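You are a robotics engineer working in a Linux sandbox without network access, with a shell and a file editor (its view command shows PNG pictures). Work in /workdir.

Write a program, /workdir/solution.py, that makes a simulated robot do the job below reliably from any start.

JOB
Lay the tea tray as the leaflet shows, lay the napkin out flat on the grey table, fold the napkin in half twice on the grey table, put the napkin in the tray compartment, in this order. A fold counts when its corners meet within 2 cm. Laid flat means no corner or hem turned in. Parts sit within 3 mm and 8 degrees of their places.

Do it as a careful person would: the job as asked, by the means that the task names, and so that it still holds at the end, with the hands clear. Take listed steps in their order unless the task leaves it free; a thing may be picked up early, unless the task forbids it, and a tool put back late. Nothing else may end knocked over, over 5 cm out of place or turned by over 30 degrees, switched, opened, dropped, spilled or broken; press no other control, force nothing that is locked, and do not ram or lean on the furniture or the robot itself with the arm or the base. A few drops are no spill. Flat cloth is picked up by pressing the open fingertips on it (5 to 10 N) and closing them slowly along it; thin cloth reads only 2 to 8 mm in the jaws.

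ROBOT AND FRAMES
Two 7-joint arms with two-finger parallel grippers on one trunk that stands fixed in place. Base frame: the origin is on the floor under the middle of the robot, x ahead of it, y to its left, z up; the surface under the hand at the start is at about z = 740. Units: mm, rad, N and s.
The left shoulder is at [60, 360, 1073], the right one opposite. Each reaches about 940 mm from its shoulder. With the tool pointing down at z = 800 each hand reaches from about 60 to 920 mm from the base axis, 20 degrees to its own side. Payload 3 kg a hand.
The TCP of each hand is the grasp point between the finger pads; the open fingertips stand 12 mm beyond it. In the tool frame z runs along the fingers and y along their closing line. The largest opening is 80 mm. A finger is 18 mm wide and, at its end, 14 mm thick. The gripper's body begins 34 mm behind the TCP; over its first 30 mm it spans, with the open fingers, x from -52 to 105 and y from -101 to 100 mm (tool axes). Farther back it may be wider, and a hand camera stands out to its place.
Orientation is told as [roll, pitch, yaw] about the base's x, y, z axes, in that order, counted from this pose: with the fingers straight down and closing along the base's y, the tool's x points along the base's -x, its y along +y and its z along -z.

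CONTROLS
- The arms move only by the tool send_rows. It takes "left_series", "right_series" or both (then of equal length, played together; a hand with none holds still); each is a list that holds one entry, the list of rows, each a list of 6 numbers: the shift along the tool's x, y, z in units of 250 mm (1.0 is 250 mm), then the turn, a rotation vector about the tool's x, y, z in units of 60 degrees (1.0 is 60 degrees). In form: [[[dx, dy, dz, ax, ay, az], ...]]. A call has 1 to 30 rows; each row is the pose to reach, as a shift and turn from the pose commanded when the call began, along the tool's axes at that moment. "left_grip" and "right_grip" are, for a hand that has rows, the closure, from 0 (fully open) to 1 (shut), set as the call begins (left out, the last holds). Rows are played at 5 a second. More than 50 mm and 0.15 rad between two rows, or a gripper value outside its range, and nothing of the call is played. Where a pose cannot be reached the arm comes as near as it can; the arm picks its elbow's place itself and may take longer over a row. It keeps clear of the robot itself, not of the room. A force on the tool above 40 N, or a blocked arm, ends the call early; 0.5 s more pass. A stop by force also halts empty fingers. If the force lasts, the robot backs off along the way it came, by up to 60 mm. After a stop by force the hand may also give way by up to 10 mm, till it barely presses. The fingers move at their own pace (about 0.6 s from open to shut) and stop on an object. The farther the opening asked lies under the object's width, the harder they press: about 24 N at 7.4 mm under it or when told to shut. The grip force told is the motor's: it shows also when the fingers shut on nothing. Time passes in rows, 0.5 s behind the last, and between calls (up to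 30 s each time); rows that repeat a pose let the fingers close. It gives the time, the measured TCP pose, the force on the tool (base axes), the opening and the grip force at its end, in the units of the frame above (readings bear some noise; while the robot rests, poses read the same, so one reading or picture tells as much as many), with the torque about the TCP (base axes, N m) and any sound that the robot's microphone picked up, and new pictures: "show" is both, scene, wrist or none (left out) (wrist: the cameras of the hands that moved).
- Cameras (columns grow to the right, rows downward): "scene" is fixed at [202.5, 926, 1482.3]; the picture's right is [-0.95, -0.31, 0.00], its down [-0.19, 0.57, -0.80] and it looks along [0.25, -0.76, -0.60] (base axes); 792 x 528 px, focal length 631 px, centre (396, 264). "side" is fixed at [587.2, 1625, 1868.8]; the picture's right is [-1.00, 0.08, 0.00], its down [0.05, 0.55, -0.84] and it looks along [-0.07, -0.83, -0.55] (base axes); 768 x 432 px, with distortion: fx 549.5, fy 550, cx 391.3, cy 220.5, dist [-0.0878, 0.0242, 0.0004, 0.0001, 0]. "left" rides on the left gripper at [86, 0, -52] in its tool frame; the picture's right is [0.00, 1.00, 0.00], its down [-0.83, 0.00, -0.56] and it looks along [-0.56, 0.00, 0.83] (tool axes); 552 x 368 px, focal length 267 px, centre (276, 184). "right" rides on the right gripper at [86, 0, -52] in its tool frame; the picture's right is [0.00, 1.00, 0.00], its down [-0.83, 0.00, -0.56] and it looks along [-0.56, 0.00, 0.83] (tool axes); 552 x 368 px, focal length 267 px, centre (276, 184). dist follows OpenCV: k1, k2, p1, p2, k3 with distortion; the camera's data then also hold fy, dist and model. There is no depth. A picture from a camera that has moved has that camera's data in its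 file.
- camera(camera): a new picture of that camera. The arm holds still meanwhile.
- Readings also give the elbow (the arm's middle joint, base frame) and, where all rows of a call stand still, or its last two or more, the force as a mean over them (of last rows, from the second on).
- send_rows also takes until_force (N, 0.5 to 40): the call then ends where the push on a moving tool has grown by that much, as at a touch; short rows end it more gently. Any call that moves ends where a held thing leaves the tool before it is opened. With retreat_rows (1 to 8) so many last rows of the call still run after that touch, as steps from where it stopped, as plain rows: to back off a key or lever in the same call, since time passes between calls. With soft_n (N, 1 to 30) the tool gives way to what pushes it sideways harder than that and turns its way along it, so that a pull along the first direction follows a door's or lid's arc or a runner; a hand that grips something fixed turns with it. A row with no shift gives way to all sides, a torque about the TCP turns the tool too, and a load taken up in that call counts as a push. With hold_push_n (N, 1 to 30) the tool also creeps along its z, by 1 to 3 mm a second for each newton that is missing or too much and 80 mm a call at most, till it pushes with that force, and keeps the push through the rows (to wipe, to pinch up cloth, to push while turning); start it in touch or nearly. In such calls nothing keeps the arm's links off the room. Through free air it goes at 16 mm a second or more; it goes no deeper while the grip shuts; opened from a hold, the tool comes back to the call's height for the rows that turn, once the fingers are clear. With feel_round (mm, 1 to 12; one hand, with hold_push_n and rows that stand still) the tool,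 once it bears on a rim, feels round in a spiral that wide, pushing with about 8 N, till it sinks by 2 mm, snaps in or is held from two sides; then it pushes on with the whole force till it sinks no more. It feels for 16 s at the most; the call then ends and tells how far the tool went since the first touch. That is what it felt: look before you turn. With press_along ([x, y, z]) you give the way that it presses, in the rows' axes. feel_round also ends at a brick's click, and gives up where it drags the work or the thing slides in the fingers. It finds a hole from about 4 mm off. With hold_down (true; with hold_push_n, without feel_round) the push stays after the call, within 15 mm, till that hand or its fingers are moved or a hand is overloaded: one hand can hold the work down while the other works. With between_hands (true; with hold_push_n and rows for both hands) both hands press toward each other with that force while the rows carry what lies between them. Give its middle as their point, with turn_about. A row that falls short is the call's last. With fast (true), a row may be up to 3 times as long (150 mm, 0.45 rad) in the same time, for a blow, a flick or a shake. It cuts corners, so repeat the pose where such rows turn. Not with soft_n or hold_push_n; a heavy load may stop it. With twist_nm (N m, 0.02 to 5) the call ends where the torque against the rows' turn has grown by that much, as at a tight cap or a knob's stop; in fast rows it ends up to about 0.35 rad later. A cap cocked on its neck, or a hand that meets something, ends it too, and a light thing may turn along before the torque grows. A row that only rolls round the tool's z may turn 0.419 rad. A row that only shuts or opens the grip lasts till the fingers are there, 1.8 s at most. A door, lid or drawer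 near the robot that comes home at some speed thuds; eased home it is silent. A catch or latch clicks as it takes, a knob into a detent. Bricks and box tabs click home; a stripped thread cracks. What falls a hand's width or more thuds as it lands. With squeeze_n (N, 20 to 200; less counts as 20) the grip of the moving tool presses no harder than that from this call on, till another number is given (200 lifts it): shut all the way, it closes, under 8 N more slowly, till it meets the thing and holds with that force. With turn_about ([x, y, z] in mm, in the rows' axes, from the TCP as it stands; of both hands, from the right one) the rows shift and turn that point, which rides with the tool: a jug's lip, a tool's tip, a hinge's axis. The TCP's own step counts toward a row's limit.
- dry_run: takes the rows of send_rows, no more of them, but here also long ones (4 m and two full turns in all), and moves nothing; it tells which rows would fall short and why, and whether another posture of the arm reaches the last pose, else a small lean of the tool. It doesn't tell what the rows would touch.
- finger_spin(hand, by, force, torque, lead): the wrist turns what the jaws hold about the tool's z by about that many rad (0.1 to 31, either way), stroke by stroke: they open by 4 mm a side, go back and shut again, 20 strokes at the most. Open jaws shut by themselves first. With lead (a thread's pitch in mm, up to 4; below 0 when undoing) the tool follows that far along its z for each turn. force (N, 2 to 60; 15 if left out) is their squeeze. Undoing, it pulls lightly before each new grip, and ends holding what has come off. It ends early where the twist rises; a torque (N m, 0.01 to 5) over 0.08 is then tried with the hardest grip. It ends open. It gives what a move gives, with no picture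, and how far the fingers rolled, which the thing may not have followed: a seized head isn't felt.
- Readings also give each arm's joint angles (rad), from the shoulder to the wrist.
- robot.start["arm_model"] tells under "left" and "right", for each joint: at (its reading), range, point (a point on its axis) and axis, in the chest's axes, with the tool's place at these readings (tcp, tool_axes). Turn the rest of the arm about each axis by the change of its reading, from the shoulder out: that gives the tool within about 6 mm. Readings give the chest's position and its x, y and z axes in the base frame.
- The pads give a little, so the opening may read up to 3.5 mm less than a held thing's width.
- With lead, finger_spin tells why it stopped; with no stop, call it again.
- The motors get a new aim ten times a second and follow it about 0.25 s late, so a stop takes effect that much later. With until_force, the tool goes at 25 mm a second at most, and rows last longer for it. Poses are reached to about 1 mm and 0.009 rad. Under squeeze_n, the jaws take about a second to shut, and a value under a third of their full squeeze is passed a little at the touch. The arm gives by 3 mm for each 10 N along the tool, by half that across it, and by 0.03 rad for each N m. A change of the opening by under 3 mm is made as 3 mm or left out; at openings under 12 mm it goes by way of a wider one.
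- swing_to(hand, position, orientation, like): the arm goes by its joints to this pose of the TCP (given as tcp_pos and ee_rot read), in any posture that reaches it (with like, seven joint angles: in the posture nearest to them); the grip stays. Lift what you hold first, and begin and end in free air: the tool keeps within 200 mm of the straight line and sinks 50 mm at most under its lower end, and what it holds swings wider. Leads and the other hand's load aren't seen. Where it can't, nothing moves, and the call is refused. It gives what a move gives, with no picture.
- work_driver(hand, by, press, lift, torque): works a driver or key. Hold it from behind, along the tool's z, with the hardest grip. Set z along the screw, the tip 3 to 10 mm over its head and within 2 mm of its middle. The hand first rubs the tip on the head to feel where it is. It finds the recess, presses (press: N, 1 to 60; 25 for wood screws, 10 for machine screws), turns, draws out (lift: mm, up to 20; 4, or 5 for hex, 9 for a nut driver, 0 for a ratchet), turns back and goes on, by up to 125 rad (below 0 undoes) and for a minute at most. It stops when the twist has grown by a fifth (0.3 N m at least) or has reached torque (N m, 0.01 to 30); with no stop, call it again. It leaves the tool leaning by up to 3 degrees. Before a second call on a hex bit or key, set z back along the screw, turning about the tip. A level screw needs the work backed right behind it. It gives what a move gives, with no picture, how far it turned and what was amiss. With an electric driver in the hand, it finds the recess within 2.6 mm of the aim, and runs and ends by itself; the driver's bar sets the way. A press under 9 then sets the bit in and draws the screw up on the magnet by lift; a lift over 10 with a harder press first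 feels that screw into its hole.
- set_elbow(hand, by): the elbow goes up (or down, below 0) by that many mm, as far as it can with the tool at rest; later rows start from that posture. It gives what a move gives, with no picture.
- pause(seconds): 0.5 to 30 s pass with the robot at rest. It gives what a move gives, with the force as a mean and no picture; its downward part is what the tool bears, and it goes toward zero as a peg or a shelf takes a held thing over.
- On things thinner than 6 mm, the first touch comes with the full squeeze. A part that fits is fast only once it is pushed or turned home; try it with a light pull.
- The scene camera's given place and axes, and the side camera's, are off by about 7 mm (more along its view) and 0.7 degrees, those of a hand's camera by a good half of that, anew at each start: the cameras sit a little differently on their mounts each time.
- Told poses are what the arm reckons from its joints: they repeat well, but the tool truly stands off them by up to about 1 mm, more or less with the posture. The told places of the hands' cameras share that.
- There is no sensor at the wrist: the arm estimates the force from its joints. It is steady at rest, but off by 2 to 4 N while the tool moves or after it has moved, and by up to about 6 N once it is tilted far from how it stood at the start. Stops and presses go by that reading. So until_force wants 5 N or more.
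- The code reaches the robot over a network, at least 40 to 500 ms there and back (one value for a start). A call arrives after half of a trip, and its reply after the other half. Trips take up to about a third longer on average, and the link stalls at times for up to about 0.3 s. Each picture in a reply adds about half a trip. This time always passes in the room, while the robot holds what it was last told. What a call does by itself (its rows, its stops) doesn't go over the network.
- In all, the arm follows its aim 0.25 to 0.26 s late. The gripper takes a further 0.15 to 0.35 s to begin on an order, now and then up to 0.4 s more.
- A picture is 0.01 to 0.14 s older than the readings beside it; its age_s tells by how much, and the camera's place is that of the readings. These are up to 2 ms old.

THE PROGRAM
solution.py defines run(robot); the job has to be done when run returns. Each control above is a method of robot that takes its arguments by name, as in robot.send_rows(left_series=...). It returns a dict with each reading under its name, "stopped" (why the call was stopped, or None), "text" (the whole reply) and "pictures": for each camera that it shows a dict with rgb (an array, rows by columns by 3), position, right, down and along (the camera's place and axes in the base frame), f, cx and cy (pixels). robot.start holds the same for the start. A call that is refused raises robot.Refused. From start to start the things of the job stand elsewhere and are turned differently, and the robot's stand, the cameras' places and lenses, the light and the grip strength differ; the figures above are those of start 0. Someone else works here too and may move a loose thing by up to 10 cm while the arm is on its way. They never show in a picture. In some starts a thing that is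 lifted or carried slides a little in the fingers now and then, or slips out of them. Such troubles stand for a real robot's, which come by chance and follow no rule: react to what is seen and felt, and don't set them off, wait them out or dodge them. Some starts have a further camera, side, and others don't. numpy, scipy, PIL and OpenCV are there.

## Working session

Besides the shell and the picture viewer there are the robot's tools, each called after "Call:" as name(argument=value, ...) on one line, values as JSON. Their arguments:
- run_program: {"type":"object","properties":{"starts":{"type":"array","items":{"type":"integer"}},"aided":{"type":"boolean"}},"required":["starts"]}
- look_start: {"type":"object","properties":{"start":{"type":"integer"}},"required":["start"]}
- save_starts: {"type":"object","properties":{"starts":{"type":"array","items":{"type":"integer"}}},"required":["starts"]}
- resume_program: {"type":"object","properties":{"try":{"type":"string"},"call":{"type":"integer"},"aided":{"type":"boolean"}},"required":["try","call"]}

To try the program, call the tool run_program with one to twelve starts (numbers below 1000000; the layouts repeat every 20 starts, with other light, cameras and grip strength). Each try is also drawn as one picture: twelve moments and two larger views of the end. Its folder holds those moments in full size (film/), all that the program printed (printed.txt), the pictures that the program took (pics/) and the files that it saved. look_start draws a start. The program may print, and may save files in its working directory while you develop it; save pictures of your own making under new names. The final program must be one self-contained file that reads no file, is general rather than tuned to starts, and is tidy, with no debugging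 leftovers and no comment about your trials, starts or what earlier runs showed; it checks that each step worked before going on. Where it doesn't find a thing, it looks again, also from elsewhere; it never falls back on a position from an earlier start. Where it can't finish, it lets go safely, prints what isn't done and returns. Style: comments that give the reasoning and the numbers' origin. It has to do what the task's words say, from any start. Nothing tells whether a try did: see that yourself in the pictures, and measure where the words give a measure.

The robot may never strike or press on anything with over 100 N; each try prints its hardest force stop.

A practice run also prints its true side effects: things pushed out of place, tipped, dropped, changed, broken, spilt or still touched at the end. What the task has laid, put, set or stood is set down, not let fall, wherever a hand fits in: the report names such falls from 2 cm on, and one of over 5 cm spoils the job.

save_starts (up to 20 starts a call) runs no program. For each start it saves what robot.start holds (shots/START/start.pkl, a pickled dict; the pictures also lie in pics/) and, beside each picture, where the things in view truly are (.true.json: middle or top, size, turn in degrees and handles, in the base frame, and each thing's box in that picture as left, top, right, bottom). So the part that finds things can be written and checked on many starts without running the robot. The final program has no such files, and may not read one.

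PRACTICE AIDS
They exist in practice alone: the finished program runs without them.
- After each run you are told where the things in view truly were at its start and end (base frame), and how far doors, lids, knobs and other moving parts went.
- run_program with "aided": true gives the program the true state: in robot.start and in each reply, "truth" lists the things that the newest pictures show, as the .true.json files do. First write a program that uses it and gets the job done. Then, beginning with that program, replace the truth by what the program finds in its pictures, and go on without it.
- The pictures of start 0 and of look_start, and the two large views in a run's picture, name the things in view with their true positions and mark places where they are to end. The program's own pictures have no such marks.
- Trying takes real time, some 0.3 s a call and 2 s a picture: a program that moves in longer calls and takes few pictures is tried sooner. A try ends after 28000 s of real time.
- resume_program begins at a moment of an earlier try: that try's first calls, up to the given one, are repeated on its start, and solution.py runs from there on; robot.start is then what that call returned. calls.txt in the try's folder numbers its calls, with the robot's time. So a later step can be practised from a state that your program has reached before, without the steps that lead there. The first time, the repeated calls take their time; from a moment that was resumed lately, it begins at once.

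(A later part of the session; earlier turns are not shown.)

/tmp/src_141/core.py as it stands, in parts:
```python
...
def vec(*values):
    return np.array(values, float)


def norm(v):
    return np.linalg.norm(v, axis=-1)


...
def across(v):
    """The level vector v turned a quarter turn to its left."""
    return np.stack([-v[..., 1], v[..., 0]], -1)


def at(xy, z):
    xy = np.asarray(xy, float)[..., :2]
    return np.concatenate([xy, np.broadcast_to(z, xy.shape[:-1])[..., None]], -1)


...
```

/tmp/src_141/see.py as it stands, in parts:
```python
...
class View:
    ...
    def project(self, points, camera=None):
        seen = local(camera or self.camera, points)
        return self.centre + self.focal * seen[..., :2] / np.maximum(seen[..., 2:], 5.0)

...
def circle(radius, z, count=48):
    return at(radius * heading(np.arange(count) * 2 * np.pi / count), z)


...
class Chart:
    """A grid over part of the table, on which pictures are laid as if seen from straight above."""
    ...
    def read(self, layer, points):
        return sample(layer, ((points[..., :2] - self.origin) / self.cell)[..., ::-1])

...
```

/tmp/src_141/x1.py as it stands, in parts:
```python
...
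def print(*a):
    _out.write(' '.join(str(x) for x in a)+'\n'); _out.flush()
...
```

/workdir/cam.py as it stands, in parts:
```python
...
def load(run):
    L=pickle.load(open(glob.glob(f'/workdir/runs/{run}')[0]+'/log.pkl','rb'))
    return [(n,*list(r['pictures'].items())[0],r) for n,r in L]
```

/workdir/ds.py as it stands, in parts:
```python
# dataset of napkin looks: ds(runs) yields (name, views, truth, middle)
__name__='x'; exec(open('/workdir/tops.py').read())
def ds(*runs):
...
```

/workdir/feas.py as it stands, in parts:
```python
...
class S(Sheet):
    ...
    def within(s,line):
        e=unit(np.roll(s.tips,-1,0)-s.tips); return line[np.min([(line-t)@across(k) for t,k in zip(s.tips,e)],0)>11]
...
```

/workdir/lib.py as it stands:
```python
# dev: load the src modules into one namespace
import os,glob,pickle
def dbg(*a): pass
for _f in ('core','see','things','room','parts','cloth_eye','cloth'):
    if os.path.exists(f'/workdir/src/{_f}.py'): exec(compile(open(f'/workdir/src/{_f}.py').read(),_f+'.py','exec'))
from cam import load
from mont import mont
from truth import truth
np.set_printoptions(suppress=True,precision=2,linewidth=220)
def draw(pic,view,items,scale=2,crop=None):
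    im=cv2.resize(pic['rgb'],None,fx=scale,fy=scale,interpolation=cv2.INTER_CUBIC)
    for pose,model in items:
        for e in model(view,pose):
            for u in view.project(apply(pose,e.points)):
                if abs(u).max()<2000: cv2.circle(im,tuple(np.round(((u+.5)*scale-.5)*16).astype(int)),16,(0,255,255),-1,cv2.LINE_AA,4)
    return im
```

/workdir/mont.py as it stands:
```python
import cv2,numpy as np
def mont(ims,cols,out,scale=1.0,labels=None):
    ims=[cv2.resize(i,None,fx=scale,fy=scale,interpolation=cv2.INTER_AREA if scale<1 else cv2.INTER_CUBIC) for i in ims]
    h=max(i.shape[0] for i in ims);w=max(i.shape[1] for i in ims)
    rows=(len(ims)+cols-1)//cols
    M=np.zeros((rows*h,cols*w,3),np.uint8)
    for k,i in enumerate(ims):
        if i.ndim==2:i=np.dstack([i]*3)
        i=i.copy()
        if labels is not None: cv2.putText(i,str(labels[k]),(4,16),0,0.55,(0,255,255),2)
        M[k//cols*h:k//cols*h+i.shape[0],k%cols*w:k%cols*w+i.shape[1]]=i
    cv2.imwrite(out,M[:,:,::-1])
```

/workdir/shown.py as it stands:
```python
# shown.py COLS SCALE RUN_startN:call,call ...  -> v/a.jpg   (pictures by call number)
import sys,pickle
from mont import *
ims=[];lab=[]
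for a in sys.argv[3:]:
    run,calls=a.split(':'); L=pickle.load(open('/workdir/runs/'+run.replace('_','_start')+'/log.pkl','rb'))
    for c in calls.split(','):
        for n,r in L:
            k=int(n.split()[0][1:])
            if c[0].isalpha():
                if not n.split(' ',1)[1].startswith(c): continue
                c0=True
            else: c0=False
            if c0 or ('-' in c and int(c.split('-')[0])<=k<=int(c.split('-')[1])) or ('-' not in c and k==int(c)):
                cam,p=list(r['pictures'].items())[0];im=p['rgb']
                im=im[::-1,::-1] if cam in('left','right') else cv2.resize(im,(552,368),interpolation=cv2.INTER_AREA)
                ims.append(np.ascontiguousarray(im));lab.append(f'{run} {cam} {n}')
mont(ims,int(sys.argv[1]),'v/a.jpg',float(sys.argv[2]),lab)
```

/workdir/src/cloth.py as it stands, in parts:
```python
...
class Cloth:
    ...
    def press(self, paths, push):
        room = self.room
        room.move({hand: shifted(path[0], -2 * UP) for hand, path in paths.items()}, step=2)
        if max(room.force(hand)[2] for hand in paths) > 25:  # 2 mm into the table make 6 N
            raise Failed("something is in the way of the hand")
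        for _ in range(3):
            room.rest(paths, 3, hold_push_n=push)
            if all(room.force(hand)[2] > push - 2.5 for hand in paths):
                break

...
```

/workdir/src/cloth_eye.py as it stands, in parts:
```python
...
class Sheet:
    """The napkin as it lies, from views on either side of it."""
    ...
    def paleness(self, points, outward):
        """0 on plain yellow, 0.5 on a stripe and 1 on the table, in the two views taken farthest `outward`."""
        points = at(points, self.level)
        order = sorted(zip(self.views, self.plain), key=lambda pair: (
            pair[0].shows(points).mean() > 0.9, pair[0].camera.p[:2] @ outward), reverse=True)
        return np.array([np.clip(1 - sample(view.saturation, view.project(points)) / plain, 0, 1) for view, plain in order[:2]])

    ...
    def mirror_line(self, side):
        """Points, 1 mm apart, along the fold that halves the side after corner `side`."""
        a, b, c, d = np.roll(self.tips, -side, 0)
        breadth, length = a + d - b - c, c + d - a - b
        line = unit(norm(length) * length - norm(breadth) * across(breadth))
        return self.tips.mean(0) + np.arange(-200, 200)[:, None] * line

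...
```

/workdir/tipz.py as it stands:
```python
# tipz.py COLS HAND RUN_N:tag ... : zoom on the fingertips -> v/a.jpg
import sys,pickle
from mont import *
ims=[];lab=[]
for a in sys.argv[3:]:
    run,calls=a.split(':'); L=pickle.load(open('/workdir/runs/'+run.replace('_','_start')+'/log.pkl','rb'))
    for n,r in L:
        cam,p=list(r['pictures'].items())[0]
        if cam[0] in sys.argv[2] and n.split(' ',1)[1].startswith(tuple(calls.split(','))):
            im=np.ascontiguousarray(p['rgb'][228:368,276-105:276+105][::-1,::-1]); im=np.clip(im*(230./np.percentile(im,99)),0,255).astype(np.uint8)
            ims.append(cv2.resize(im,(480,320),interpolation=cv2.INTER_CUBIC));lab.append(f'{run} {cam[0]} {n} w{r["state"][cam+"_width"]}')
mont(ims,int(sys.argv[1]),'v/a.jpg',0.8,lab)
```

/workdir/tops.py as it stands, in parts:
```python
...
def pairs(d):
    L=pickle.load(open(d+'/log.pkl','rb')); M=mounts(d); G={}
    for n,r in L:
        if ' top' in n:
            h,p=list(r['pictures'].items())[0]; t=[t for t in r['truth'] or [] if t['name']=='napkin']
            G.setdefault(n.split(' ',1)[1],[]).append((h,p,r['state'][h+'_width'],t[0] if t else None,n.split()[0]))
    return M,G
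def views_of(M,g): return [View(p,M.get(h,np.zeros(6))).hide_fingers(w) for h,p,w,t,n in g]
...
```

Call:
resume_program(try="129_start4", call=188, aided=true)

```text
start 4: the program ran to its end; ended at 444 s after 42 calls; force stops 0; side effects: te napkin is still touched; picture: runs/145_start4/film.png
truly, at the start (base frame, mm): tea tray middle [487.0, -267.0, 752.0], turned -155.0 degrees; clay teapot middle [574.0, 445.0, 779.0], turned -70.0 degrees; tea infuser middle [434.0, 510.0, 773.0], turned -89.0 degrees; teapot lid middle [435.0, 426.0, 763.0], turned -89.0 degrees; cup saucer middle [319.0, 388.0, 756.0], turned 29.0 degrees; tea cup middle [351.0, 514.0, 769.0], turned -89.0 degrees; napkin middle [508.0, 66.0, 761.0], its own corners [[414.0, 42.0, 741.0], [453.0, 141.0, 741.0], [524.0, 125.0, 743.0], [541.0, -47.0, 741.0]], 28% lying open; grey table top [585.0, 58.0, 740.0], turned 90.0 degrees; tray compartment top [464.0, -217.0, 748.0], turned -155.0 degrees; leaflet middle [809.0, 93.0, 873.0], turned -90.0 degrees
truly, at the end (base frame, mm): tea tray middle [487.0, -267.0, 752.0], turned -155.0 degrees; clay teapot middle [574.0, 445.0, 779.0], turned -70.0 degrees; tea infuser middle [434.0, 510.0, 773.0], turned -89.0 degrees; teapot lid middle [435.0, 426.0, 763.0], turned -89.0 degrees; cup saucer middle [319.0, 388.0, 756.0], turned 29.0 degrees; tea cup middle [351.0, 514.0, 769.0], turned -89.0 degrees; napkin middle [386.0, -1.0, 745.0], its own corners [[303.0, -75.0, 742.0], [314.0, -77.0, 741.0], [322.0, -88.0, 741.0], [314.0, -79.0, 744.0]], 23% lying open; grey table top [585.0, 58.0, 740.0], turned 90.0 degrees; tray compartment top [464.0, -217.0, 748.0], turned -155.0 degrees; leaflet middle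 [814.0, 93.0, 873.0], turned -91.0 degrees; white parts board middle [449.0, 469.0, 744.0], turned -89.0 degrees
```

```bash
cd /workdir; grep -E "PIC|reach|Trace|Error" runs/145_start4/out.txt | cut -c1-200; python3 shown.py 4 0.7 145_4:hang,touch,down
```

```text
PIC start w 2.5 REL back [6, 2, 3, -11] side [-4, -4, 5, 4] max 20 top 776 open 0.23
PIC hangroll depth [156. 144. 137. 144.] ahead [ -8. -22. -29.  -6.] side [ 4.  2. 14.  9.]
  #4 send_rows   L[562.5,136.5,889.6][0.73,-0.27,-1.81] w2.2 F[0.8,-1.1,1.4] R[546.2,-1.9,878.1][-0.7,0.01,1.57] w2.5 F[-0.1,1.3,3.2] t374.5  {'left hand out of reach, approached as far as the arm can
PIC touchroll depth [128. 128. 128. 128.] ahead [-46. -47. -44. -30.] side [-0. -2. 12.  4.]
  #6 send_rows   L[558.8,135.6,887.6][0.73,-0.27,-1.81] w2.2 F[-1.3,-4.0,1.0] R[531.3,-1.1,869.0][-0.7,0.01,1.57] w2.5 F[2.2,2.6,4.2] t375.9  {'left hand out of reach, approached as far as the arm can
PIC halfroll w 2.5 HANG [146, 146, 146, 146]
  #8 send_rows   L[541.8,134.1,878.1][0.69,-0.28,-1.81] w2.2 F[-2.3,-7.0,-0.6] R[504.7,0.7,852.9][-0.65,0.0,1.57] w2.5 F[2.7,6.9,3.3] t377.8  {'left hand out of reach, approached as far as the arm can
False PIC downroll w 2.5 HANG [137, 137, 137, 137]
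PIC hangplain depth [160. 150. 143. 144.] ahead [  5.  -5. -13.   7.] side [-0.  1. 13.  7.]
PIC touchplain depth [108. 107. 107. 108.] ahead [-78. -73. -73. -52.] side [-1.  0. 14.  8.]
PIC halfplain w 2.5 REL back [9, 2, 1, -12] side [-5, -5, 7, 2] max 23 top 811 open 0.21
True PIC downplain w 2.5 REL back [9, 2, 0, -11] side [-4, -4, 5, 2] max 21 top 776 open 0.23
PIC hanghigh depth [159. 150. 144. 144.] ahead [ 9. -1. -8. 12.] side [ 5.  5. 17. 10.]
PIC touchhigh depth [138. 138. 138. 138.] ahead [-16. -17. -19.  10.] side [ 5.  3. 15. 10.]
PIC halfhigh w 2.5 REL back [6, 4, 1, -12] side [-5, -4, 7, 1] max 19 top 870 open 0.12
True PIC downhigh w 2.5 REL back [6, 3, 1, -11] side [-4, -4, 5, 2] max 18 top 776 open 0.23
PIC hangantiroll depth [157. 147. 141. 141.] ahead [ -6. -13. -18.   2.] side [ 4.  5. 18. 11.]
PIC touchantiroll depth [108. 107. 107. 108.] ahead [-66. -62. -60. -39.] side [ 3.  6. 19. 12.]
PIC halfantiroll w 2.5 REL back [9, 4, 2, -15] side [-6, -3, 8, 2] max 25 top 811 open 0.21
True PIC downantiroll w 2.5 REL back [8, 4, 2, -13] side [-5, -3, 6, 3] max 22 top 776 open 0.24
PIC downreverse w 2.5 REL back [10, 0, -9, 0] side [3, 4, -7, 0] max 21 top 776 open 0.23
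PIC gap depth [159. 150. 143. 144.] ahead [ 9.  3.  3. 14.] side [ 7.  9. 19. 13.]
PIC downedge w 2.5 REL back [10, -1, -9, -1] side [5, 3, -8, 1] max 23 top 777 open 0.23
```

```bash
cd /workdir
for s in 60 61 62 64 65 66 67 68 69; do echo "== $s"; awk '/SHAPE 1/{f=1} f&&/SHUT|FOLD 2/{print} /PIC down/{exit}' runs/144_start$s/out.txt | head -3| cut -c1-200;  grep -B3 -m1 "SHAPE 1" runs/144_start$s/out.txt | grep -E "SEE|NAP" | cut -c1-200; done; python3 tipz.py 4 rl 144_61:shut 144_64:shut 144_68:shut 144_69:shut 144_60:shut 144_62:shut 144_65:shut 144_67:shut >/dev/null; python3 - <<'E'
import pickle,sys
from mont import *
ims=[];lab=[]
for s in (61,64,68,69,60,62,65,67):
    L=pickle.load(open('/workdir/runs/144_start%d/log.pkl'%s,'rb'))
    for n,r in [(n,r) for n,r in L if n.split(' ',1)[1].startswith('shut')][2:4]:
        cam,p=list(r['pictures'].items())[0]
        im=np.ascontiguousarray(p['rgb'][218:368,276-105:276+105][::-1,::-1]); im=np.clip(im*(230./np.percentile(im,99)),0,255).astype(np.uint8)
        ims.append(cv2.resize(im,(480,340),interpolation=cv2.INTER_CUBIC));lab.append(f'{s} {cam[0]} {n} w{r["state"][cam+"_width"]}')
    del L
mont(ims,4,'v/a.jpg',0.8,lab)
E
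```

```text
== 60
FOLD 2 lean [np.float64(0.36), np.float64(0.0)] len 137
SHUT0 [172, -156, -157, 166]
SHUT ['r', 'l'] off [1.2, 1.6] w [2.9, 2.7] draw [-37, 21, 24, -35] lat [13, -4, -5, 11]
NAP [[370, -20, 742], [666, 120, 741], [670, 115, 742], [376, -20, 742]] 0.51 753.0 [327.4   6.5 323.5   6. ] 
== 61
FOLD 2 lean [np.float64(0.36), np.float64(0.0)] len 134
SHUT0 [164, -162, -165, 162]
SHUT ['r', 'l'] off [1.7, 2.4] w [2.9, 2.9] draw [-29, 29, 31, -28] lat [7, 4, 5, 2]
NAP [[409, -70, 741], [698, 82, 741], [702, 80, 742], [414, -74, 742]] 0.51 752.0 [326.5   4.6 326.6   6.5] 
== 62
FOLD 2 lean [np.float64(0.36), np.float64(0.0)] len 134
SHUT0 [167, -156, -150, 161]
SHUT ['r', 'l'] off [1.1, 1.8] w [2.7, 2.3] draw [-24, 19, 26, -26] lat [3, -5, -1, 2]
NAP [[406, -83, 742], [696, 60, 747], [691, 57, 759], [414, -84, 742]] 0.5 759.0 [323.4  13.3 311.3   8.1] 
== 64
FOLD 2 lean [np.float64(0.36), np.float64(0.0)] len 141
SHUT0 [159, -165, -166, 160]
SHUT ['r', 'l'] off [1.4, 1.9] w [2.8, 2.8] draw [-28, 30, 32, -32] lat [5, 2, 1, 6]
NAP [[395, -57, 741], [685, 87, 741], [691, 78, 744], [397, -62, 743]] 0.51 751.0 [323.8  11.2 325.6   5.7] 
== 65
FOLD 2 lean [np.float64(0.36), np.float64(0.0)] len 140
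SHUT0 [161, -160, -165, 159]
SHUT ['r', 'l'] off [0.9, 1.3] w [3.1, 2.6] draw [-26, 15, 17, -26] lat [-10, -7, -9, -10]
NAP [[368, -61, 741], [650, 94, 741], [659, 88, 744], [373, -65, 741]] 0.5 759.0 [321.8  11.2 324.4   6.4] 
== 66
FOLD 2 lean [np.float64(0.28), np.float64(0.0)] len 142
SHUT0 [164, -164, -127, 156]
SHUT ['r', 'l'] off [1.6, 0.9] w [2.2, 2.2] draw [-21, 17, 20, -22] lat [8, -8, -6, 9]
NAP [[343, -47, 741], [641, 90, 743], [607, 74, 742], [350, -43, 742]] 0.51 756.0 [328.   37.6 282.4   8.1] 
== 67
FOLD 2 lean [np.float64(0.28), np.float64(0.0)] len 141
SHUT0 [164, -162, -162, 158]
SHUT ['r', 'l'] off [1.6, 0.9] w [1.5, 0.0] draw [-23, 10, 13, -24] lat [24, -7, -8, 24]
NAP [[336, 64, 745], [628, 210, 741], [631, 203, 741], [343, 63, 744]] 0.51 752.0 [326.5   7.6 320.2   7.1] 
== 68
FOLD 2 lean [np.float64(0.36), np.float64(0.0)] len 140
SHUT0 [165, -161, -164, 160]
SHUT ['r', 'l'] off [1.6, 1.4] w [2.6, 2.6] draw [-22, 27, 31, -24] lat [1, 3, 4, 1]
NAP [[369, -138, 741], [662, 6, 741], [667, 3, 744], [376, -139, 744]] 0.51 753.0 [326.5   6.6 323.8   7.7] 
== 69
FOLD 2 lean [np.float64(0.36), np.float64(0.0)] len 139
SHUT0 [165, -160, -165, 160]
SHUT ['r', 'l'] off [1.1, 1.7] w [2.8, 2.4] draw [-23, 27, 29, -25] lat [0, 1, 2, -1]
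NAP [[437, 16, 743], [689, 220, 742], [698, 218, 743], [443, 16, 743]] 0.51 750.0 [324.2   9.3 325.3   6. ] 
```

View /workdir/v/a.jpg

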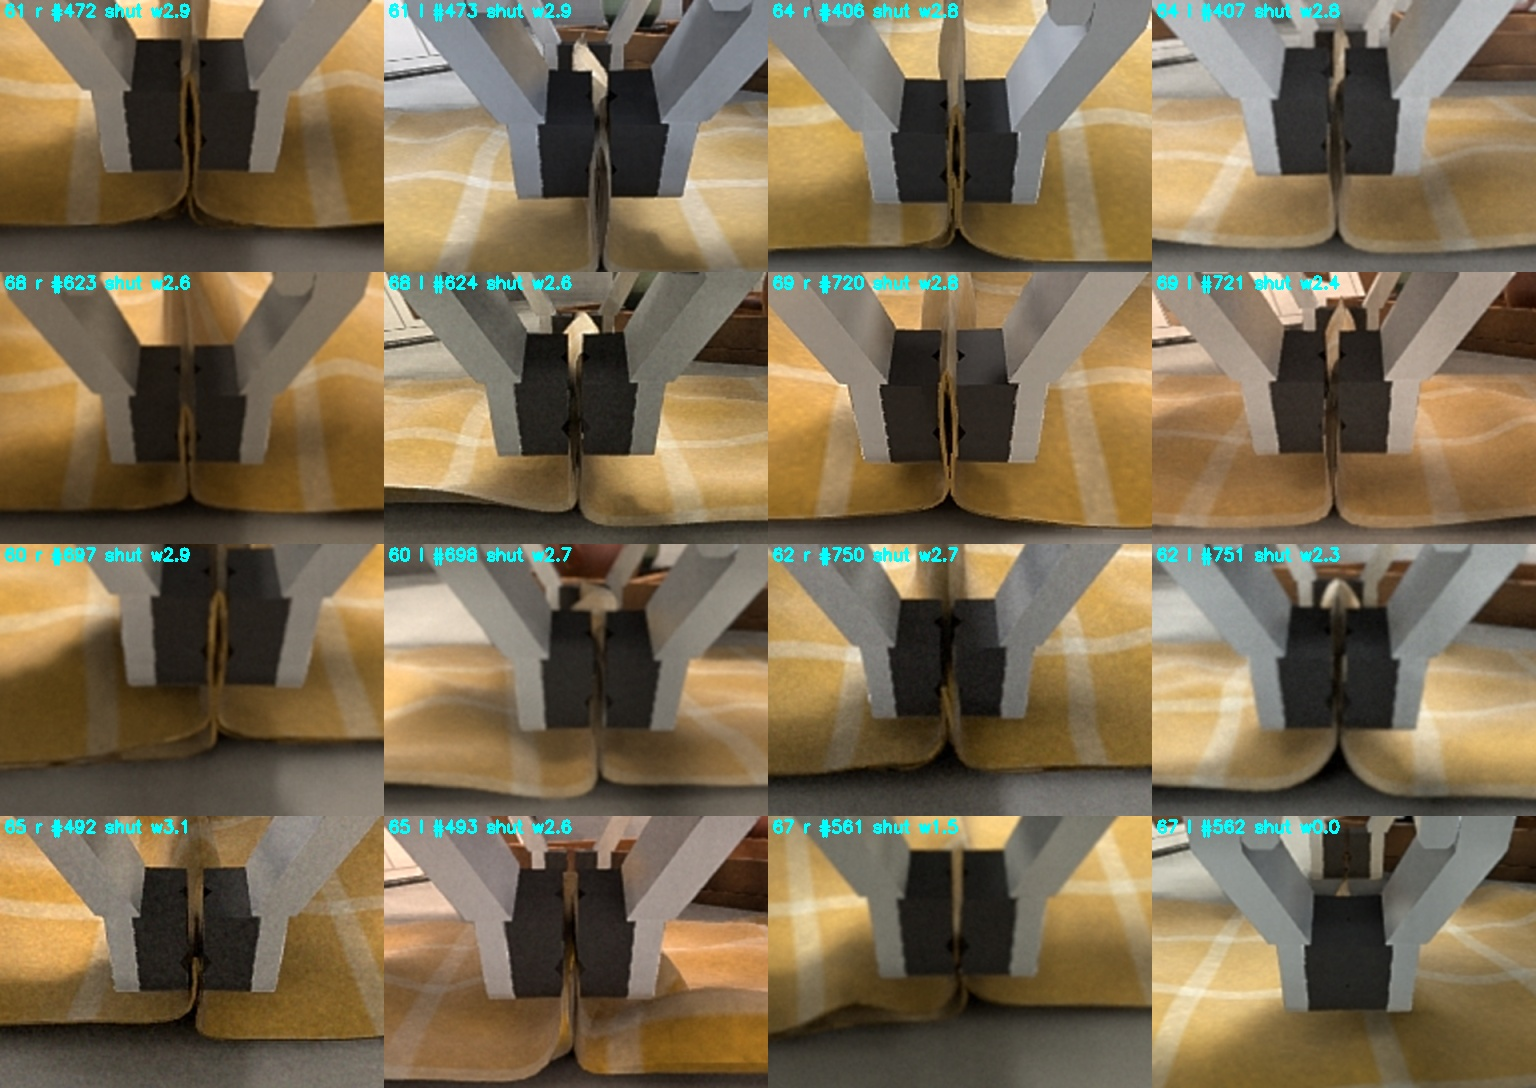

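```bash
cd /workdir; for s in 61 65 67; do echo "== $s"; awk '/FOLD 2/{f=1} f{print} f&&/SHUT0/{exit}' runs/144_start$s/out.txt | grep -vE "camera|swing" | tail -n +4 | sed -E 's/\[-?[0-9.]+,-?[0-9.]+,-?[0-9]\.[0-9]+\] w/ w/g; s/send_rows//; s/ rt[0-9]+//; s/hold_push_n/hp/; s/.right_grip.: [0-9.]+, .left_//' | cut -c1-175 | head -30; done; cat tops.py; grep -n "class Chart" -A48 src/see.py; grep -n "^def sample" -A8 src/see.py
```

```text
== 61
  #459  {grip': 0.4625}  L[488.4,130.7,760.1] w43.0 F[0.8,1.4,-0.1] R[553.1,10.3,758.4] w43.0 F[0.4,1.6,1.8] t811.5   
  #460  {grip': 0.4625}  L[488.3,130.7,760.1] w43.0 F[0.97,1.28,-0.2] R[552.6,9.8,758.3] w43.0 F[0.24,1.43,1.96] t813.1   
  #461    L[488.8,131.3,756.0] w43.0 F[0.2,-0.9,9.2] R[553.5,10.2,754.4] w43.0 F[0.8,3.0,5.8] t814.7   
  #462  {'hp': 15.0}  L[489.3,130.9,756.0] w43.0 F[-1.22,0.8,14.14] R[554.2,11.0,754.3] w43.2 F[-1.38,1.68,13.01] t816.1   
  #463  {grip': 0.6375, 'hp': 15.0}  L[489.8,130.6,755.9] w27.2 F[-0.11,0.87,16.45] R[554.0,10.8,754.3] w27.9 F[-2.03,0.33,16.19] t818.7   
  #464    L[488.9,130.8,763.7] w27.9 F[0.8,-0.1,-0.8] R[553.0,9.5,761.0] w27.3 F[2.0,1.4,1.6] t820.6   
  #465  {grip': 0.19999999999999996}  L[489.0,130.6,763.8] w64.0 F[0.94,-0.05,-0.68] R[553.0,9.7,761.2] w64.4 F[2.1,1.87,1.48] t822.7   
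  #466    L[489.0,131.5,756.0] w64.0 F[1.2,0.7,5.2] R[553.9,10.8,754.6] w64.4 F[0.2,0.0,5.7] t824.5   
  #467  {'hp': 15.0}  L[489.9,130.7,755.9] w64.0 F[-0.74,1.98,12.9] R[554.1,11.1,754.5] w64.4 F[-0.28,-1.51,12.84] t826.0   
  #468  {grip': 0.625, 'hp': 15.0}  L[490.8,129.9,756.2] w29.6 F[2.66,0.1,15.53] R[554.9,12.1,754.4] w30.0 F[1.11,1.36,15.29] t829.1   
  #469    L[489.8,129.9,763.9] w29.9 F[2.1,1.7,1.0] R[553.4,10.0,760.9] w30.3 F[-0.5,2.8,1.4] t831.0   
  #470    L[487.4,131.5,767.1] w29.9 F[1.9,-0.1,-1.0] R[551.9,11.2,764.2] w30.3 F[0.5,2.7,3.0] t832.3   
  #471  {grip': 1.0}  L[487.4,131.3,767.2] w2.9 F[2.1,0.02,-0.59] R[552.3,10.3,765.0] w2.9 F[0.35,2.7,2.89] t834.5   
SHUT0 [164, -162, -165, 162]
== 65
  #479  {grip': 0.4625}  L[440.9,139.8,759.6] w42.9 F[0.1,0.1,0.5] R[510.2,14.5,758.0] w42.9 F[2.1,-1.5,0.3] t980.7   
  #480  {grip': 0.4625}  L[441.4,140.4,759.9] w42.9 F[0.11,0.07,0.48] R[510.2,14.5,758.0] w42.9 F[2.07,-1.52,0.26] t983.1   
  #481    L[441.3,139.6,756.4] w42.9 F[-1.7,-0.4,6.7] R[510.4,14.8,754.0] w42.9 F[1.4,-1.2,6.2] t985.0   
  #482  {'hp': 15.0}  L[441.6,139.4,756.2] w42.9 F[-2.74,0.25,14.16] R[510.7,15.2,753.8] w43.2 F[0.35,-3.99,14.1] t986.6   
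  #483  {grip': 0.6375, 'hp': 15.0}  L[441.5,139.3,756.3] w28.6 F[-2.75,1.52,14.36] R[511.3,15.9,754.0] w27.8 F[0.28,-1.28,14.27] t989.2   
  #484    L[441.4,139.7,765.3] w28.3 F[-0.1,1.2,-0.3] R[510.1,14.3,761.6] w27.6 F[0.7,-0.9,-1.5] t991.3   
  #485  {grip': 0.19999999999999996}  L[441.4,139.8,765.3] w64.5 F[-0.13,1.21,-0.28] R[510.1,14.6,761.7] w63.7 F[0.66,-1.23,-1.5] t997.7   
  #486    L[441.4,140.1,756.2] w64.5 F[-1.9,1.4,8.5] R[510.0,15.0,754.1] w63.7 F[0.6,-1.2,5.3] t999.9   
  #487  {'hp': 15.0}  L[441.6,139.7,756.2] w64.5 F[-2.3,2.62,13.25] R[510.4,15.4,754.0] w63.7 F[0.02,-1.94,13.6] t1001.8   
  #488  {grip': 0.625, 'hp': 15.0}  L[442.7,139.3,756.1] w30.2 F[0.2,1.66,15.91] R[511.0,16.2,753.7] w29.1 F[0.65,-1.43,14.03] t1004.2   
  #489    L[441.8,139.0,763.8] w29.9 F[0.0,-0.7,1.1] R[509.2,14.2,761.1] w29.1 F[1.3,-0.4,0.3] t1006.2   
  #490    L[441.5,140.1,767.9] w29.9 F[-0.6,1.0,-0.2] R[510.5,15.1,765.5] w29.1 F[-1.7,-0.1,-1.1] t1007.6   
  #491  {grip': 1.0}  L[441.4,140.1,767.9] w2.6 F[-0.76,0.95,0.04] R[510.3,15.1,765.7] w3.1 F[-1.01,-1.01,-0.82] t1010.1   
SHUT0 [161, -160, -165, 159]
== 67
  #524  {grip': 0.4625}  L[419.0,265.7,760.1] w42.9 F[0.2,2.9,0.0] R[481.6,137.7,757.5] w42.5 F[0.5,1.7,-0.2] t1125.2   
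  #525  {grip': 0.4625}  L[418.8,266.1,759.9] w42.9 F[0.22,2.86,-0.4] R[481.7,137.3,757.4] w42.5 F[0.64,1.67,-0.44] t1126.9   
  #526    L[419.7,267.4,755.4] w42.9 F[0.7,3.0,1.2] R[483.4,138.3,754.3] w42.5 F[-0.2,0.5,4.1] t1129.1   
  #527  {'hp': 15.0}  L[419.9,267.3,755.8] w42.9 F[-2.15,2.77,14.54] R[483.9,138.9,754.5] w42.5 F[0.6,0.71,7.41] t1130.5 stopped in row 2 (left hand): the force on the tool pa
  #528  {'hp': 15.0}  L[421.0,267.6,756.1] w42.9 F[-1.09,3.15,11.84] R[485.1,140.4,754.5] w42.5 F[-0.92,-1.35,10.01] t1132.2 stopped in row 3 (left hand): the force on the too
  #529  {'hp': 15.0}  L[421.5,267.8,756.4] w42.9 F[-1.22,3.94,9.94] R[486.7,142.5,754.4] w42.5 F[-0.37,-0.33,10.18] t1134.5 stopped in row 3 (left hand): the force on the tool
  #530  {grip': 0.6375, 'hp': 15.0}  L[422.6,267.6,755.9] w33.0 F[-1.8,2.6,0.2] R[487.4,142.9,754.5] w27.9 F[0.0,2.2,0.9] t1135.9 stopped in row 1 (left hand): the force on th
  #531    L[420.2,266.2,755.5] w27.9 F[0.4,1.2,-0.4] R[482.7,138.8,754.7] w27.9 F[-0.9,0.6,-0.4] t1138.2 stopped in row 4 (left hand): the force on the tool passed its limit a
  #532  {'hp': 15.0}  L[421.0,266.6,756.2] w27.9 F[-2.32,3.79,10.74] R[484.6,140.7,754.7] w27.9 F[-1.16,-0.55,10.43] t1140.0 stopped in row 3 (left hand): the force on the too
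  #533  {'hp': 15.0}  L[422.0,266.6,755.4] w27.9 F[-2.18,3.1,9.39] R[485.0,141.2,754.5] w27.9 F[-1.11,0.47,4.79] t1142.3 stopped in row 3 (left hand): the force on the tool pa
  #534  {'hp': 15.0}  L[424.5,267.2,757.6] w27.9 F[-2.24,3.83,10.85] R[486.2,142.8,754.2] w27.9 F[-1.35,-0.1,7.6] t1144.0 stopped in row 3 (left hand): the force on the tool p
  #535  {grip': 0.6375, 'hp': 15.0}  L[425.1,267.0,756.8] w27.9 F[-1.57,2.27,12.39] R[487.5,144.1,754.4] w27.9 F[-1.77,-0.27,8.13] t1145.6 stopped in row 2 (left hand): the fo
  #536    L[419.9,266.8,755.7] w27.9 F[1.7,4.1,1.6] R[482.1,138.5,754.5] w27.9 F[-0.5,1.9,0.8] t1148.0 stopped in row 5 (left hand): the force on the tool passed its limit at 
  #537  {'hp': 15.0}  L[420.3,266.7,756.0] w27.9 F[-1.28,3.77,10.14] R[484.0,140.8,754.4] w27.9 F[-1.45,0.64,8.77] t1149.6 stopped in row 3 (left hand): the force on the tool 
  #538  {'hp': 15.0}  L[420.7,267.2,756.1] w27.9 F[-3.23,4.1,11.68] R[484.5,141.3,754.4] w27.9 F[-0.05,1.03,8.84] t1151.3 stopped in row 3 (left hand): the force on the tool p
  #539  {'hp': 15.0}  L[422.5,267.5,756.0] w27.9 F[-2.3,3.6,13.77] R[484.0,141.1,754.6] w27.9 F[0.35,1.09,3.32] t1152.8 stopped in row 2 (left hand): the force on the tool pas
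  #540  {grip': 0.6375, 'hp': 15.0}  L[422.8,267.5,756.7] w27.9 F[-1.16,2.42,11.59] R[485.6,142.3,754.6] w27.9 F[-1.18,0.5,8.29] t1154.5 stopped in row 2 (left hand): the forc
  #541    L[423.6,267.1,768.8] w27.9 F[-0.2,2.2,-0.7] R[486.2,142.2,767.8] w27.9 F[-0.5,1.6,-2.2] t1156.7   
  #542  {grip': 0.19999999999999996}  L[423.5,267.1,768.8] w63.8 F[-0.34,2.07,-0.64] R[486.1,142.2,767.8] w63.8 F[-0.47,1.59,-2.08] t1158.9   
  #543    L[419.6,266.6,755.5] w63.8 F[0.9,1.3,2.2] R[482.9,138.5,754.5] w63.8 F[-1.7,1.1,3.2] t1162.0   
  #544  {'hp': 15.0}  L[419.4,266.7,755.4] w63.8 F[0.06,2.28,10.72] R[483.1,139.0,755.1] w63.8 F[-2.04,0.63,7.37] t1163.5 stopped in row 3 (left hand): the force on the tool p
  #545  {'hp': 15.0}  L[419.8,266.8,756.8] w63.8 F[-1.3,3.03,9.29] R[483.9,140.1,754.3] w63.8 F[-2.06,0.06,6.6] t1165.0 stopped in row 3 (left hand): the force on the tool pas
  #546  {'hp': 15.0}  L[421.0,266.8,755.5] w63.8 F[-1.12,3.21,11.32] R[485.7,141.6,754.4] w63.8 F[-2.61,-0.59,8.36] t1166.6 stopped in row 3 (left hand): the force on the tool
  #547  {grip': 0.625, 'hp': 15.0}  L[422.9,267.7,757.0] w42.7 F[3.3,3.9,4.9] R[486.2,142.5,754.5] w34.1 F[-1.1,0.1,1.6] t1168.4 stopped in row 1 (left hand): the force on the
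  #548    L[420.3,266.7,756.6] w29.7 F[0.4,3.3,1.1] R[484.1,138.3,754.5] w29.3 F[-0.5,0.9,0.7] t1170.6 stopped in row 4 (left hand): the force on the tool passed its limit at 
  #549  {'hp': 15.0}  L[420.7,266.5,756.1] w29.7 F[-1.01,3.31,12.54] R[486.4,140.5,754.4] w27.9 F[-1.92,-0.01,8.92] t1172.4 stopped in row 3 (left hand): the force on the tool
  #550  {'hp': 15.0}  L[421.6,266.3,756.2] w29.7 F[-1.48,3.52,12.02] R[487.2,141.5,754.6] w29.3 F[-2.02,-1.21,9.6] t1174.1 stopped in row 3 (left hand): the force on the tool 
  #551  {'hp': 15.0}  L[423.0,266.7,756.4] w29.7 F[-1.06,3.91,11.57] R[487.8,142.8,754.3] w29.3 F[-1.74,-0.39,6.86] t1175.7 stopped in row 3 (left hand): the force on the tool
  #552  {grip': 0.625, 'hp': 15.0}  L[424.5,266.1,755.8] w29.7 F[-0.06,3.46,10.07] R[488.7,144.0,754.6] w29.3 F[-1.13,-0.42,7.52] t1177.3 stopped in row 2 (left hand): the for
  #553    L[420.0,265.9,755.4] w29.7 F[2.7,1.3,5.6] R[483.8,139.2,754.1] w29.3 F[1.6,2.8,6.8] t1179.4   
# tops.py RUN [starts] [sel] [scale] : ortho pictures of the napkin at every 'top' look -> v/a.jpg
import sys,re
exec(open('/workdir/lib.py').read())
def mounts(d):
    m={}
    for l in open(d+'/out.txt'):
        if l.startswith('MOUNT'):
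            m[l.split()[1]]=np.array([float(x) for x in re.search(r'\[(.*?)\]',l).group(1).split()])/[1,1,1,57,57,57]
    return m
def pairs(d):
    L=pickle.load(open(d+'/log.pkl','rb')); M=mounts(d); G={}
    for n,r in L:
        if ' top' in n:
            h,p=list(r['pictures'].items())[0]; t=[t for t in r['truth'] or [] if t['name']=='napkin']
            G.setdefault(n.split(' ',1)[1],[]).append((h,p,r['state'][h+'_width'],t[0] if t else None,n.split()[0]))
    return M,G
def views_of(M,g): return [View(p,M.get(h,np.zeros(6))).hide_fingers(w) for h,p,w,t,n in g]
if __name__=='__main__':
    run=sys.argv[1]; D=sorted(glob.glob(f'/workdir/runs/{run}_start*'),key=lambda d:int(d.split('start')[1]))
    if len(sys.argv)>2 and sys.argv[2]: D=[f'/workdir/runs/{run}_start{s}' for s in sys.argv[2].split(',')]
    sel=sys.argv[3] if len(sys.argv)>3 and sys.argv[3] else ':'; sc=float(sys.argv[4]) if len(sys.argv)>4 else 0.55
    rows=[]
    for d in D:
        M,G=pairs(d); row=[]
        for tag,g in eval('list(G.items())['+sel+']'):
            V=views_of(M,g); t=g[0][3] or g[-1][3]
            big=Chart(vec(500,50),vec(300,450),6.); m=big.points[big.share(V,'yellow',741)>.9]
            mid=np.median(m,0) if len(m) else vec(450,100)
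            if t: mid=(vec(*t['corners']).mean(0))[:2] if 'corners' in t else vec(*t['centre'])[:2]
            ch=Chart(mid,vec(215,215),1/sc); ims=[]
            for v in V:
                px=v.project(at(ch.points,741)).astype(np.float32); ims.append(cv2.remap(v.picture['rgb'],px[...,0],px[...,1],cv2.INTER_CUBIC))
            im=np.ascontiguousarray(np.clip(ims[-1]*(150/np.percentile(ims[-1][...,2],85)),0,255).astype(np.uint8)[::-1,::-1]); N=int(430*sc); im=im[:N,:N].copy()
            if t:
                for k,c in enumerate(t['own_corners']):
                    u=((mid-c[:2]+215)*sc)[::-1].astype(int); cv2.circle(im,tuple(u),2,(255,0,0),-1); cv2.putText(im,str(k)+('^%d'%(c[2]-741) if c[2]>744 else ''),tuple(u+3),0,.35,(200,0,0),1)
            cv2.putText(im,d.split('start')[1]+g[-1][4]+' '+tag[3:]+(' %.2f'%t['lies_open'] if t else ''),(2,11),0,.4,(0,255,255),1)
            row.append(im)
        rows.append(row)
    cols=int(sys.argv[5]) if len(sys.argv)>5 else 0
    if cols: f=sum(rows,[]); rows=[f[i:i+cols] for i in range(0,len(f),cols)]
    n=max(map(len,rows)); z=np.zeros((N,N,3),np.uint8)
    cv2.imwrite('/workdir/v/a.jpg',np.vstack([np.hstack(r+[z]*(n-len(r))) for r in rows])[...,::-1],[1,88])
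251:class Chart:
252-    """A grid over part of the table, on which pictures are laid as if seen from straight above."""
253-
254-    def __init__(self, middle, half, cell):
255-        self.origin, self.cell = middle[:2] - half, cell
256-        self.points = np.stack(np.meshgrid(*map(np.arange, self.origin, middle[:2] + half, [cell] * 2), indexing="ij"), -1)
257-
258-    def lay(self, view, image, z):
259-        """The picture at the level z; nan where the camera did not see that."""
260-        return sample(np.where(view.clear, image, np.nan), view.project(at(self.points, z)), np.nan)
261-
262-    def share(self, views, colour, z):
263-        """The share of the views that show this colour, of those that show the place."""
264-        return mean_seen([self.lay(view, view.colour(colour), z) for view in views])
265-
266-    def read(self, layer, points):
267-        return sample(layer, ((points[..., :2] - self.origin) / self.cell)[..., ::-1])
268-
269-    def slopes(self, views, z):
270-        """For each view, the relative rise of the light from cell to cell."""
271-        return np.array([np.stack(np.gradient(np.log(self.lay(view, view.channels[LIGHT], z))), -1) for view in views])
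272-
273-    def around(self, layer, offsets):
274-        """For each cell, the mean of the layer at these offsets from it."""
275-        cells = np.round(offsets[:, :2] / self.cell).astype(int)
276-        reach = abs(cells).max(0)
277-        kernel = np.zeros(2 * reach + 1, np.float32)
278-        kernel[tuple((cells + reach).T)] = 1
279-        return cv2.filter2D(layer.astype(np.float32), -1, kernel / kernel.sum(), borderType=cv2.BORDER_CONSTANT)
280-
281-    def rising(self, slopes, way):
282-        """Where the light rises sharply in the direction `way`, to within a cell; shadows' flanks stay under 2%."""
283-        rise = mean_seen(np.clip((slopes @ way[:2].astype(np.float32) - 0.02) / 0.04, 0, 1))
284-        return cv2.dilate(rise, disc(1))
285-
286-    def outline(self, slopes, half, R):
287-        """How well each cell suits as the middle of a bright rectangle; the root favours evidence on every side."""
288-        return np.mean([np.sqrt(0.01 + self.around(self.rising(slopes, -R @ outward), np.linspace(*ends, 200) @ R.T))
289-                        for outward, _, ends in sides(half)], 0)
290-
291-    def best_pose(self, score, degrees):
292-        """The level pose, turned by one of `degrees`, at which the layer score(rotation) is highest."""
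293-        found = []
294-        for R in (turn(np.radians(angle) * UP) for angle in degrees):
295-            layer = score(R)
296-            best = np.unravel_index(layer.argmax(), layer.shape)
297-            found.append((layer[best], Pose(at(self.points[best], TABLE), R)))
298-        return best_of(found)
299-
36:def sample(image, pixels, outside=0.0):
37-    flat = pixels.reshape(-1, 2)[:, ::-1].T
38-    return ndimage.map_coordinates(image, flat, np.float32, order=1, cval=outside).reshape(pixels.shape[:-1])
39-
40-
41-def disc(radius):
42-    return cv2.getStructuringElement(cv2.MORPH_ELLIPSE, (2 * radius + 1,) * 2)
43-
44-
```

```bash
cd /workdir; cat > /tmp/st.py <<'E'
import sys; sys.argv=['x']
exec(open('/workdir/tops.py').read().split("if __name__")[0])
out=[]
for s in (60,61,62,64,65,66,67,68,69):
    d='/workdir/runs/144_start%d'%s; M,G=pairs(d); T=open(d+'/out.txt').read()
    for f in (1,2,3):
        key=('FOLD %d'%f) if f<3 else 'STOW'
        if key not in T: continue
        k=re.findall(r'SEE (\d+)',T.split(key)[0])[-1]; g=G['top%s.'%k]
        out.append((s,f,M,g))
    del G
pickle.dump(out,open('/tmp/folds144.pkl','wb'))
E
python3 /tmp/st.py; cat > /tmp/st2.py <<'E'
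exec(open('/workdir/tops.py').read().split("if __name__")[0])
ims=[]
for s,f,M,g in sorted(pickle.load(open('/tmp/folds144.pkl','rb')),key=lambda o:o[1]):
    if f==3: continue
    V=views_of(M,g); t=g[-1][3]; C=vec(*t['own_corners'])[:,:2]; sh=Sheet(V,C.mean(0))
    e=np.roll(sh.tips,-1,0)-sh.tips; line=sh.within(sh.mirror_line(2 if f==1 else np.argmax(e[:,0]*norm(e))))
    lead=across(line[1]-line[0]); o=np.arange(-22,23)
    P=sh.paleness(line[:,None]+o[:,None]*lead,lead).mean(0)+sh.paleness(line[:,None]+o[:,None]*lead,-lead).mean(0)
    P=ndimage.gaussian_filter(P,(4,1.5)); pos=o[P.argmax(1)]
    tr=[(C[a]+C[b])/2 for a,b in (((0,3),(1,2)) if f==1 else ((0,1),(2,3)))]
    print(s,f,pos[np.linspace(0,len(pos)-1,9).astype(int)],'true',[round(float((p-line[0])@lead),1) for p in tr],line[0].round())
    ch=Chart(sh.middle,vec(190,190),1.25); v=V[-1]; px=v.project(at(ch.points,741)).astype(np.float32); im=cv2.remap(v.picture['rgb'],px[...,0],px[...,1],cv2.INTER_CUBIC)
    im=np.clip(im*(170/np.percentile(im[...,2],85)),0,255).astype(np.uint8); U=lambda p:((p-ch.origin)/1.25)[::-1].round().astype(int).tolist()
    for p in line[[0,-1]]: cv2.circle(im,U(p),2,(0,0,255),-1)
    for p in sh.tips: cv2.circle(im,U(p),2,(0,160,0),-1)
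    im=np.ascontiguousarray(im[::-1,::-1][:304,:304]); cv2.putText(im,str(s),(2,12),0,.5,(0,0,0)); ims.append(im)
ims+=[0*im]*2
cv2.imwrite('v/a.jpg',np.vstack([np.hstack(ims[i:i+5]) for i in range(0,20,5)])[...,::-1])
E
python3 /tmp/st2.py; grep -m2 "passed its limit" runs/144_start67/out.txt | sed 's/.*stopped/stopped/' | cut -c1-300
```

```text
60 1 [ 0  0 -1 -1 -2 -3 -4 -5 -5] true [2.9, -2.7] [551. -17.]
61 1 [-2 -3 -4 -3 -4 -3 -3 -3 -3] true [1.9, 0.7] [541. -40.]
62 1 [-1 -1 -2 -3 -5 -6 -5 -6 -6] true [3.2, -0.9] [547. -60.]
64 1 [ 0 -2 -1 -1  0  1  0  0 -1] true [0.6, -0.2] [524. -37.]
65 1 [-3 -6 -7 -7 -5 -3 -2 -1 -3] true [0.4, -1.3] [498. -38.]
66 1 [-6 -5 -4 -3 -3 -2  0  0  0] true [-0.2, 8.1] [499. -14.]
67 1 [-3  0  0  1  2  0 -2 -4 -4] true [1.8, -2.3] [447.  91.]
68 1 [ 1  1  1  0 -1 -2 -3 -4 -4] true [5.1, -0.2] [ 503. -119.]
69 1 [ 0  0 -2 -2 -2 -1 -1 -1 -3] true [3.9, -1.5] [537.  60.]
60 2 [ 2  3  4  5  6  7  8  9 10] true [9.4, 5.8] [524.  61.]
61 2 [-2 -2 -2 -2 -2 -2 -2 -2 -2] true [3.4, 0.8] [555.  11.]
62 2 [-3 -3 -3 -3 -3 -2 -2 -2 -2] true [6.6, 6.2] [555.  -5.]
64 2 [-4 -4 -3 -3 -3 -3 -3 -3 -4] true [-1.1, -1.6] [538.  17.]
65 2 [-3 -2 -2 -2 -2 -2 -2 -3 -3] true [1.2, -2.6] [511.  15.]
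66 2 [-5 -6 -5 -5 -4 -5 -5 -5 -4] true [0.1, 14.8] [491.  25.]
67 2 [-3 -3 -3 -3 -3 -3 -2 -2 -2] true [1.7, -1.0] [483. 138.]
68 2 [-4 -4 -4 -3 -3 -3 -2 -2 -2] true [3.7, -0.8] [517. -62.]
69 2 [-3 -3 -2 -2 -2 -2 -2 -2 -2] true [3.6, -1.7] [565. 121.]
stopped in row 8 (left hand): the force on the tool passed its limit at 40 N (the readings are from after the stop); the commanded pose is now the measured one  rt1182 
stopped in row 2 (left hand): the force on the tool passed its limit at 40 N (the readings are from after the stop); the commanded pose is now the measured one  rt1653 
```

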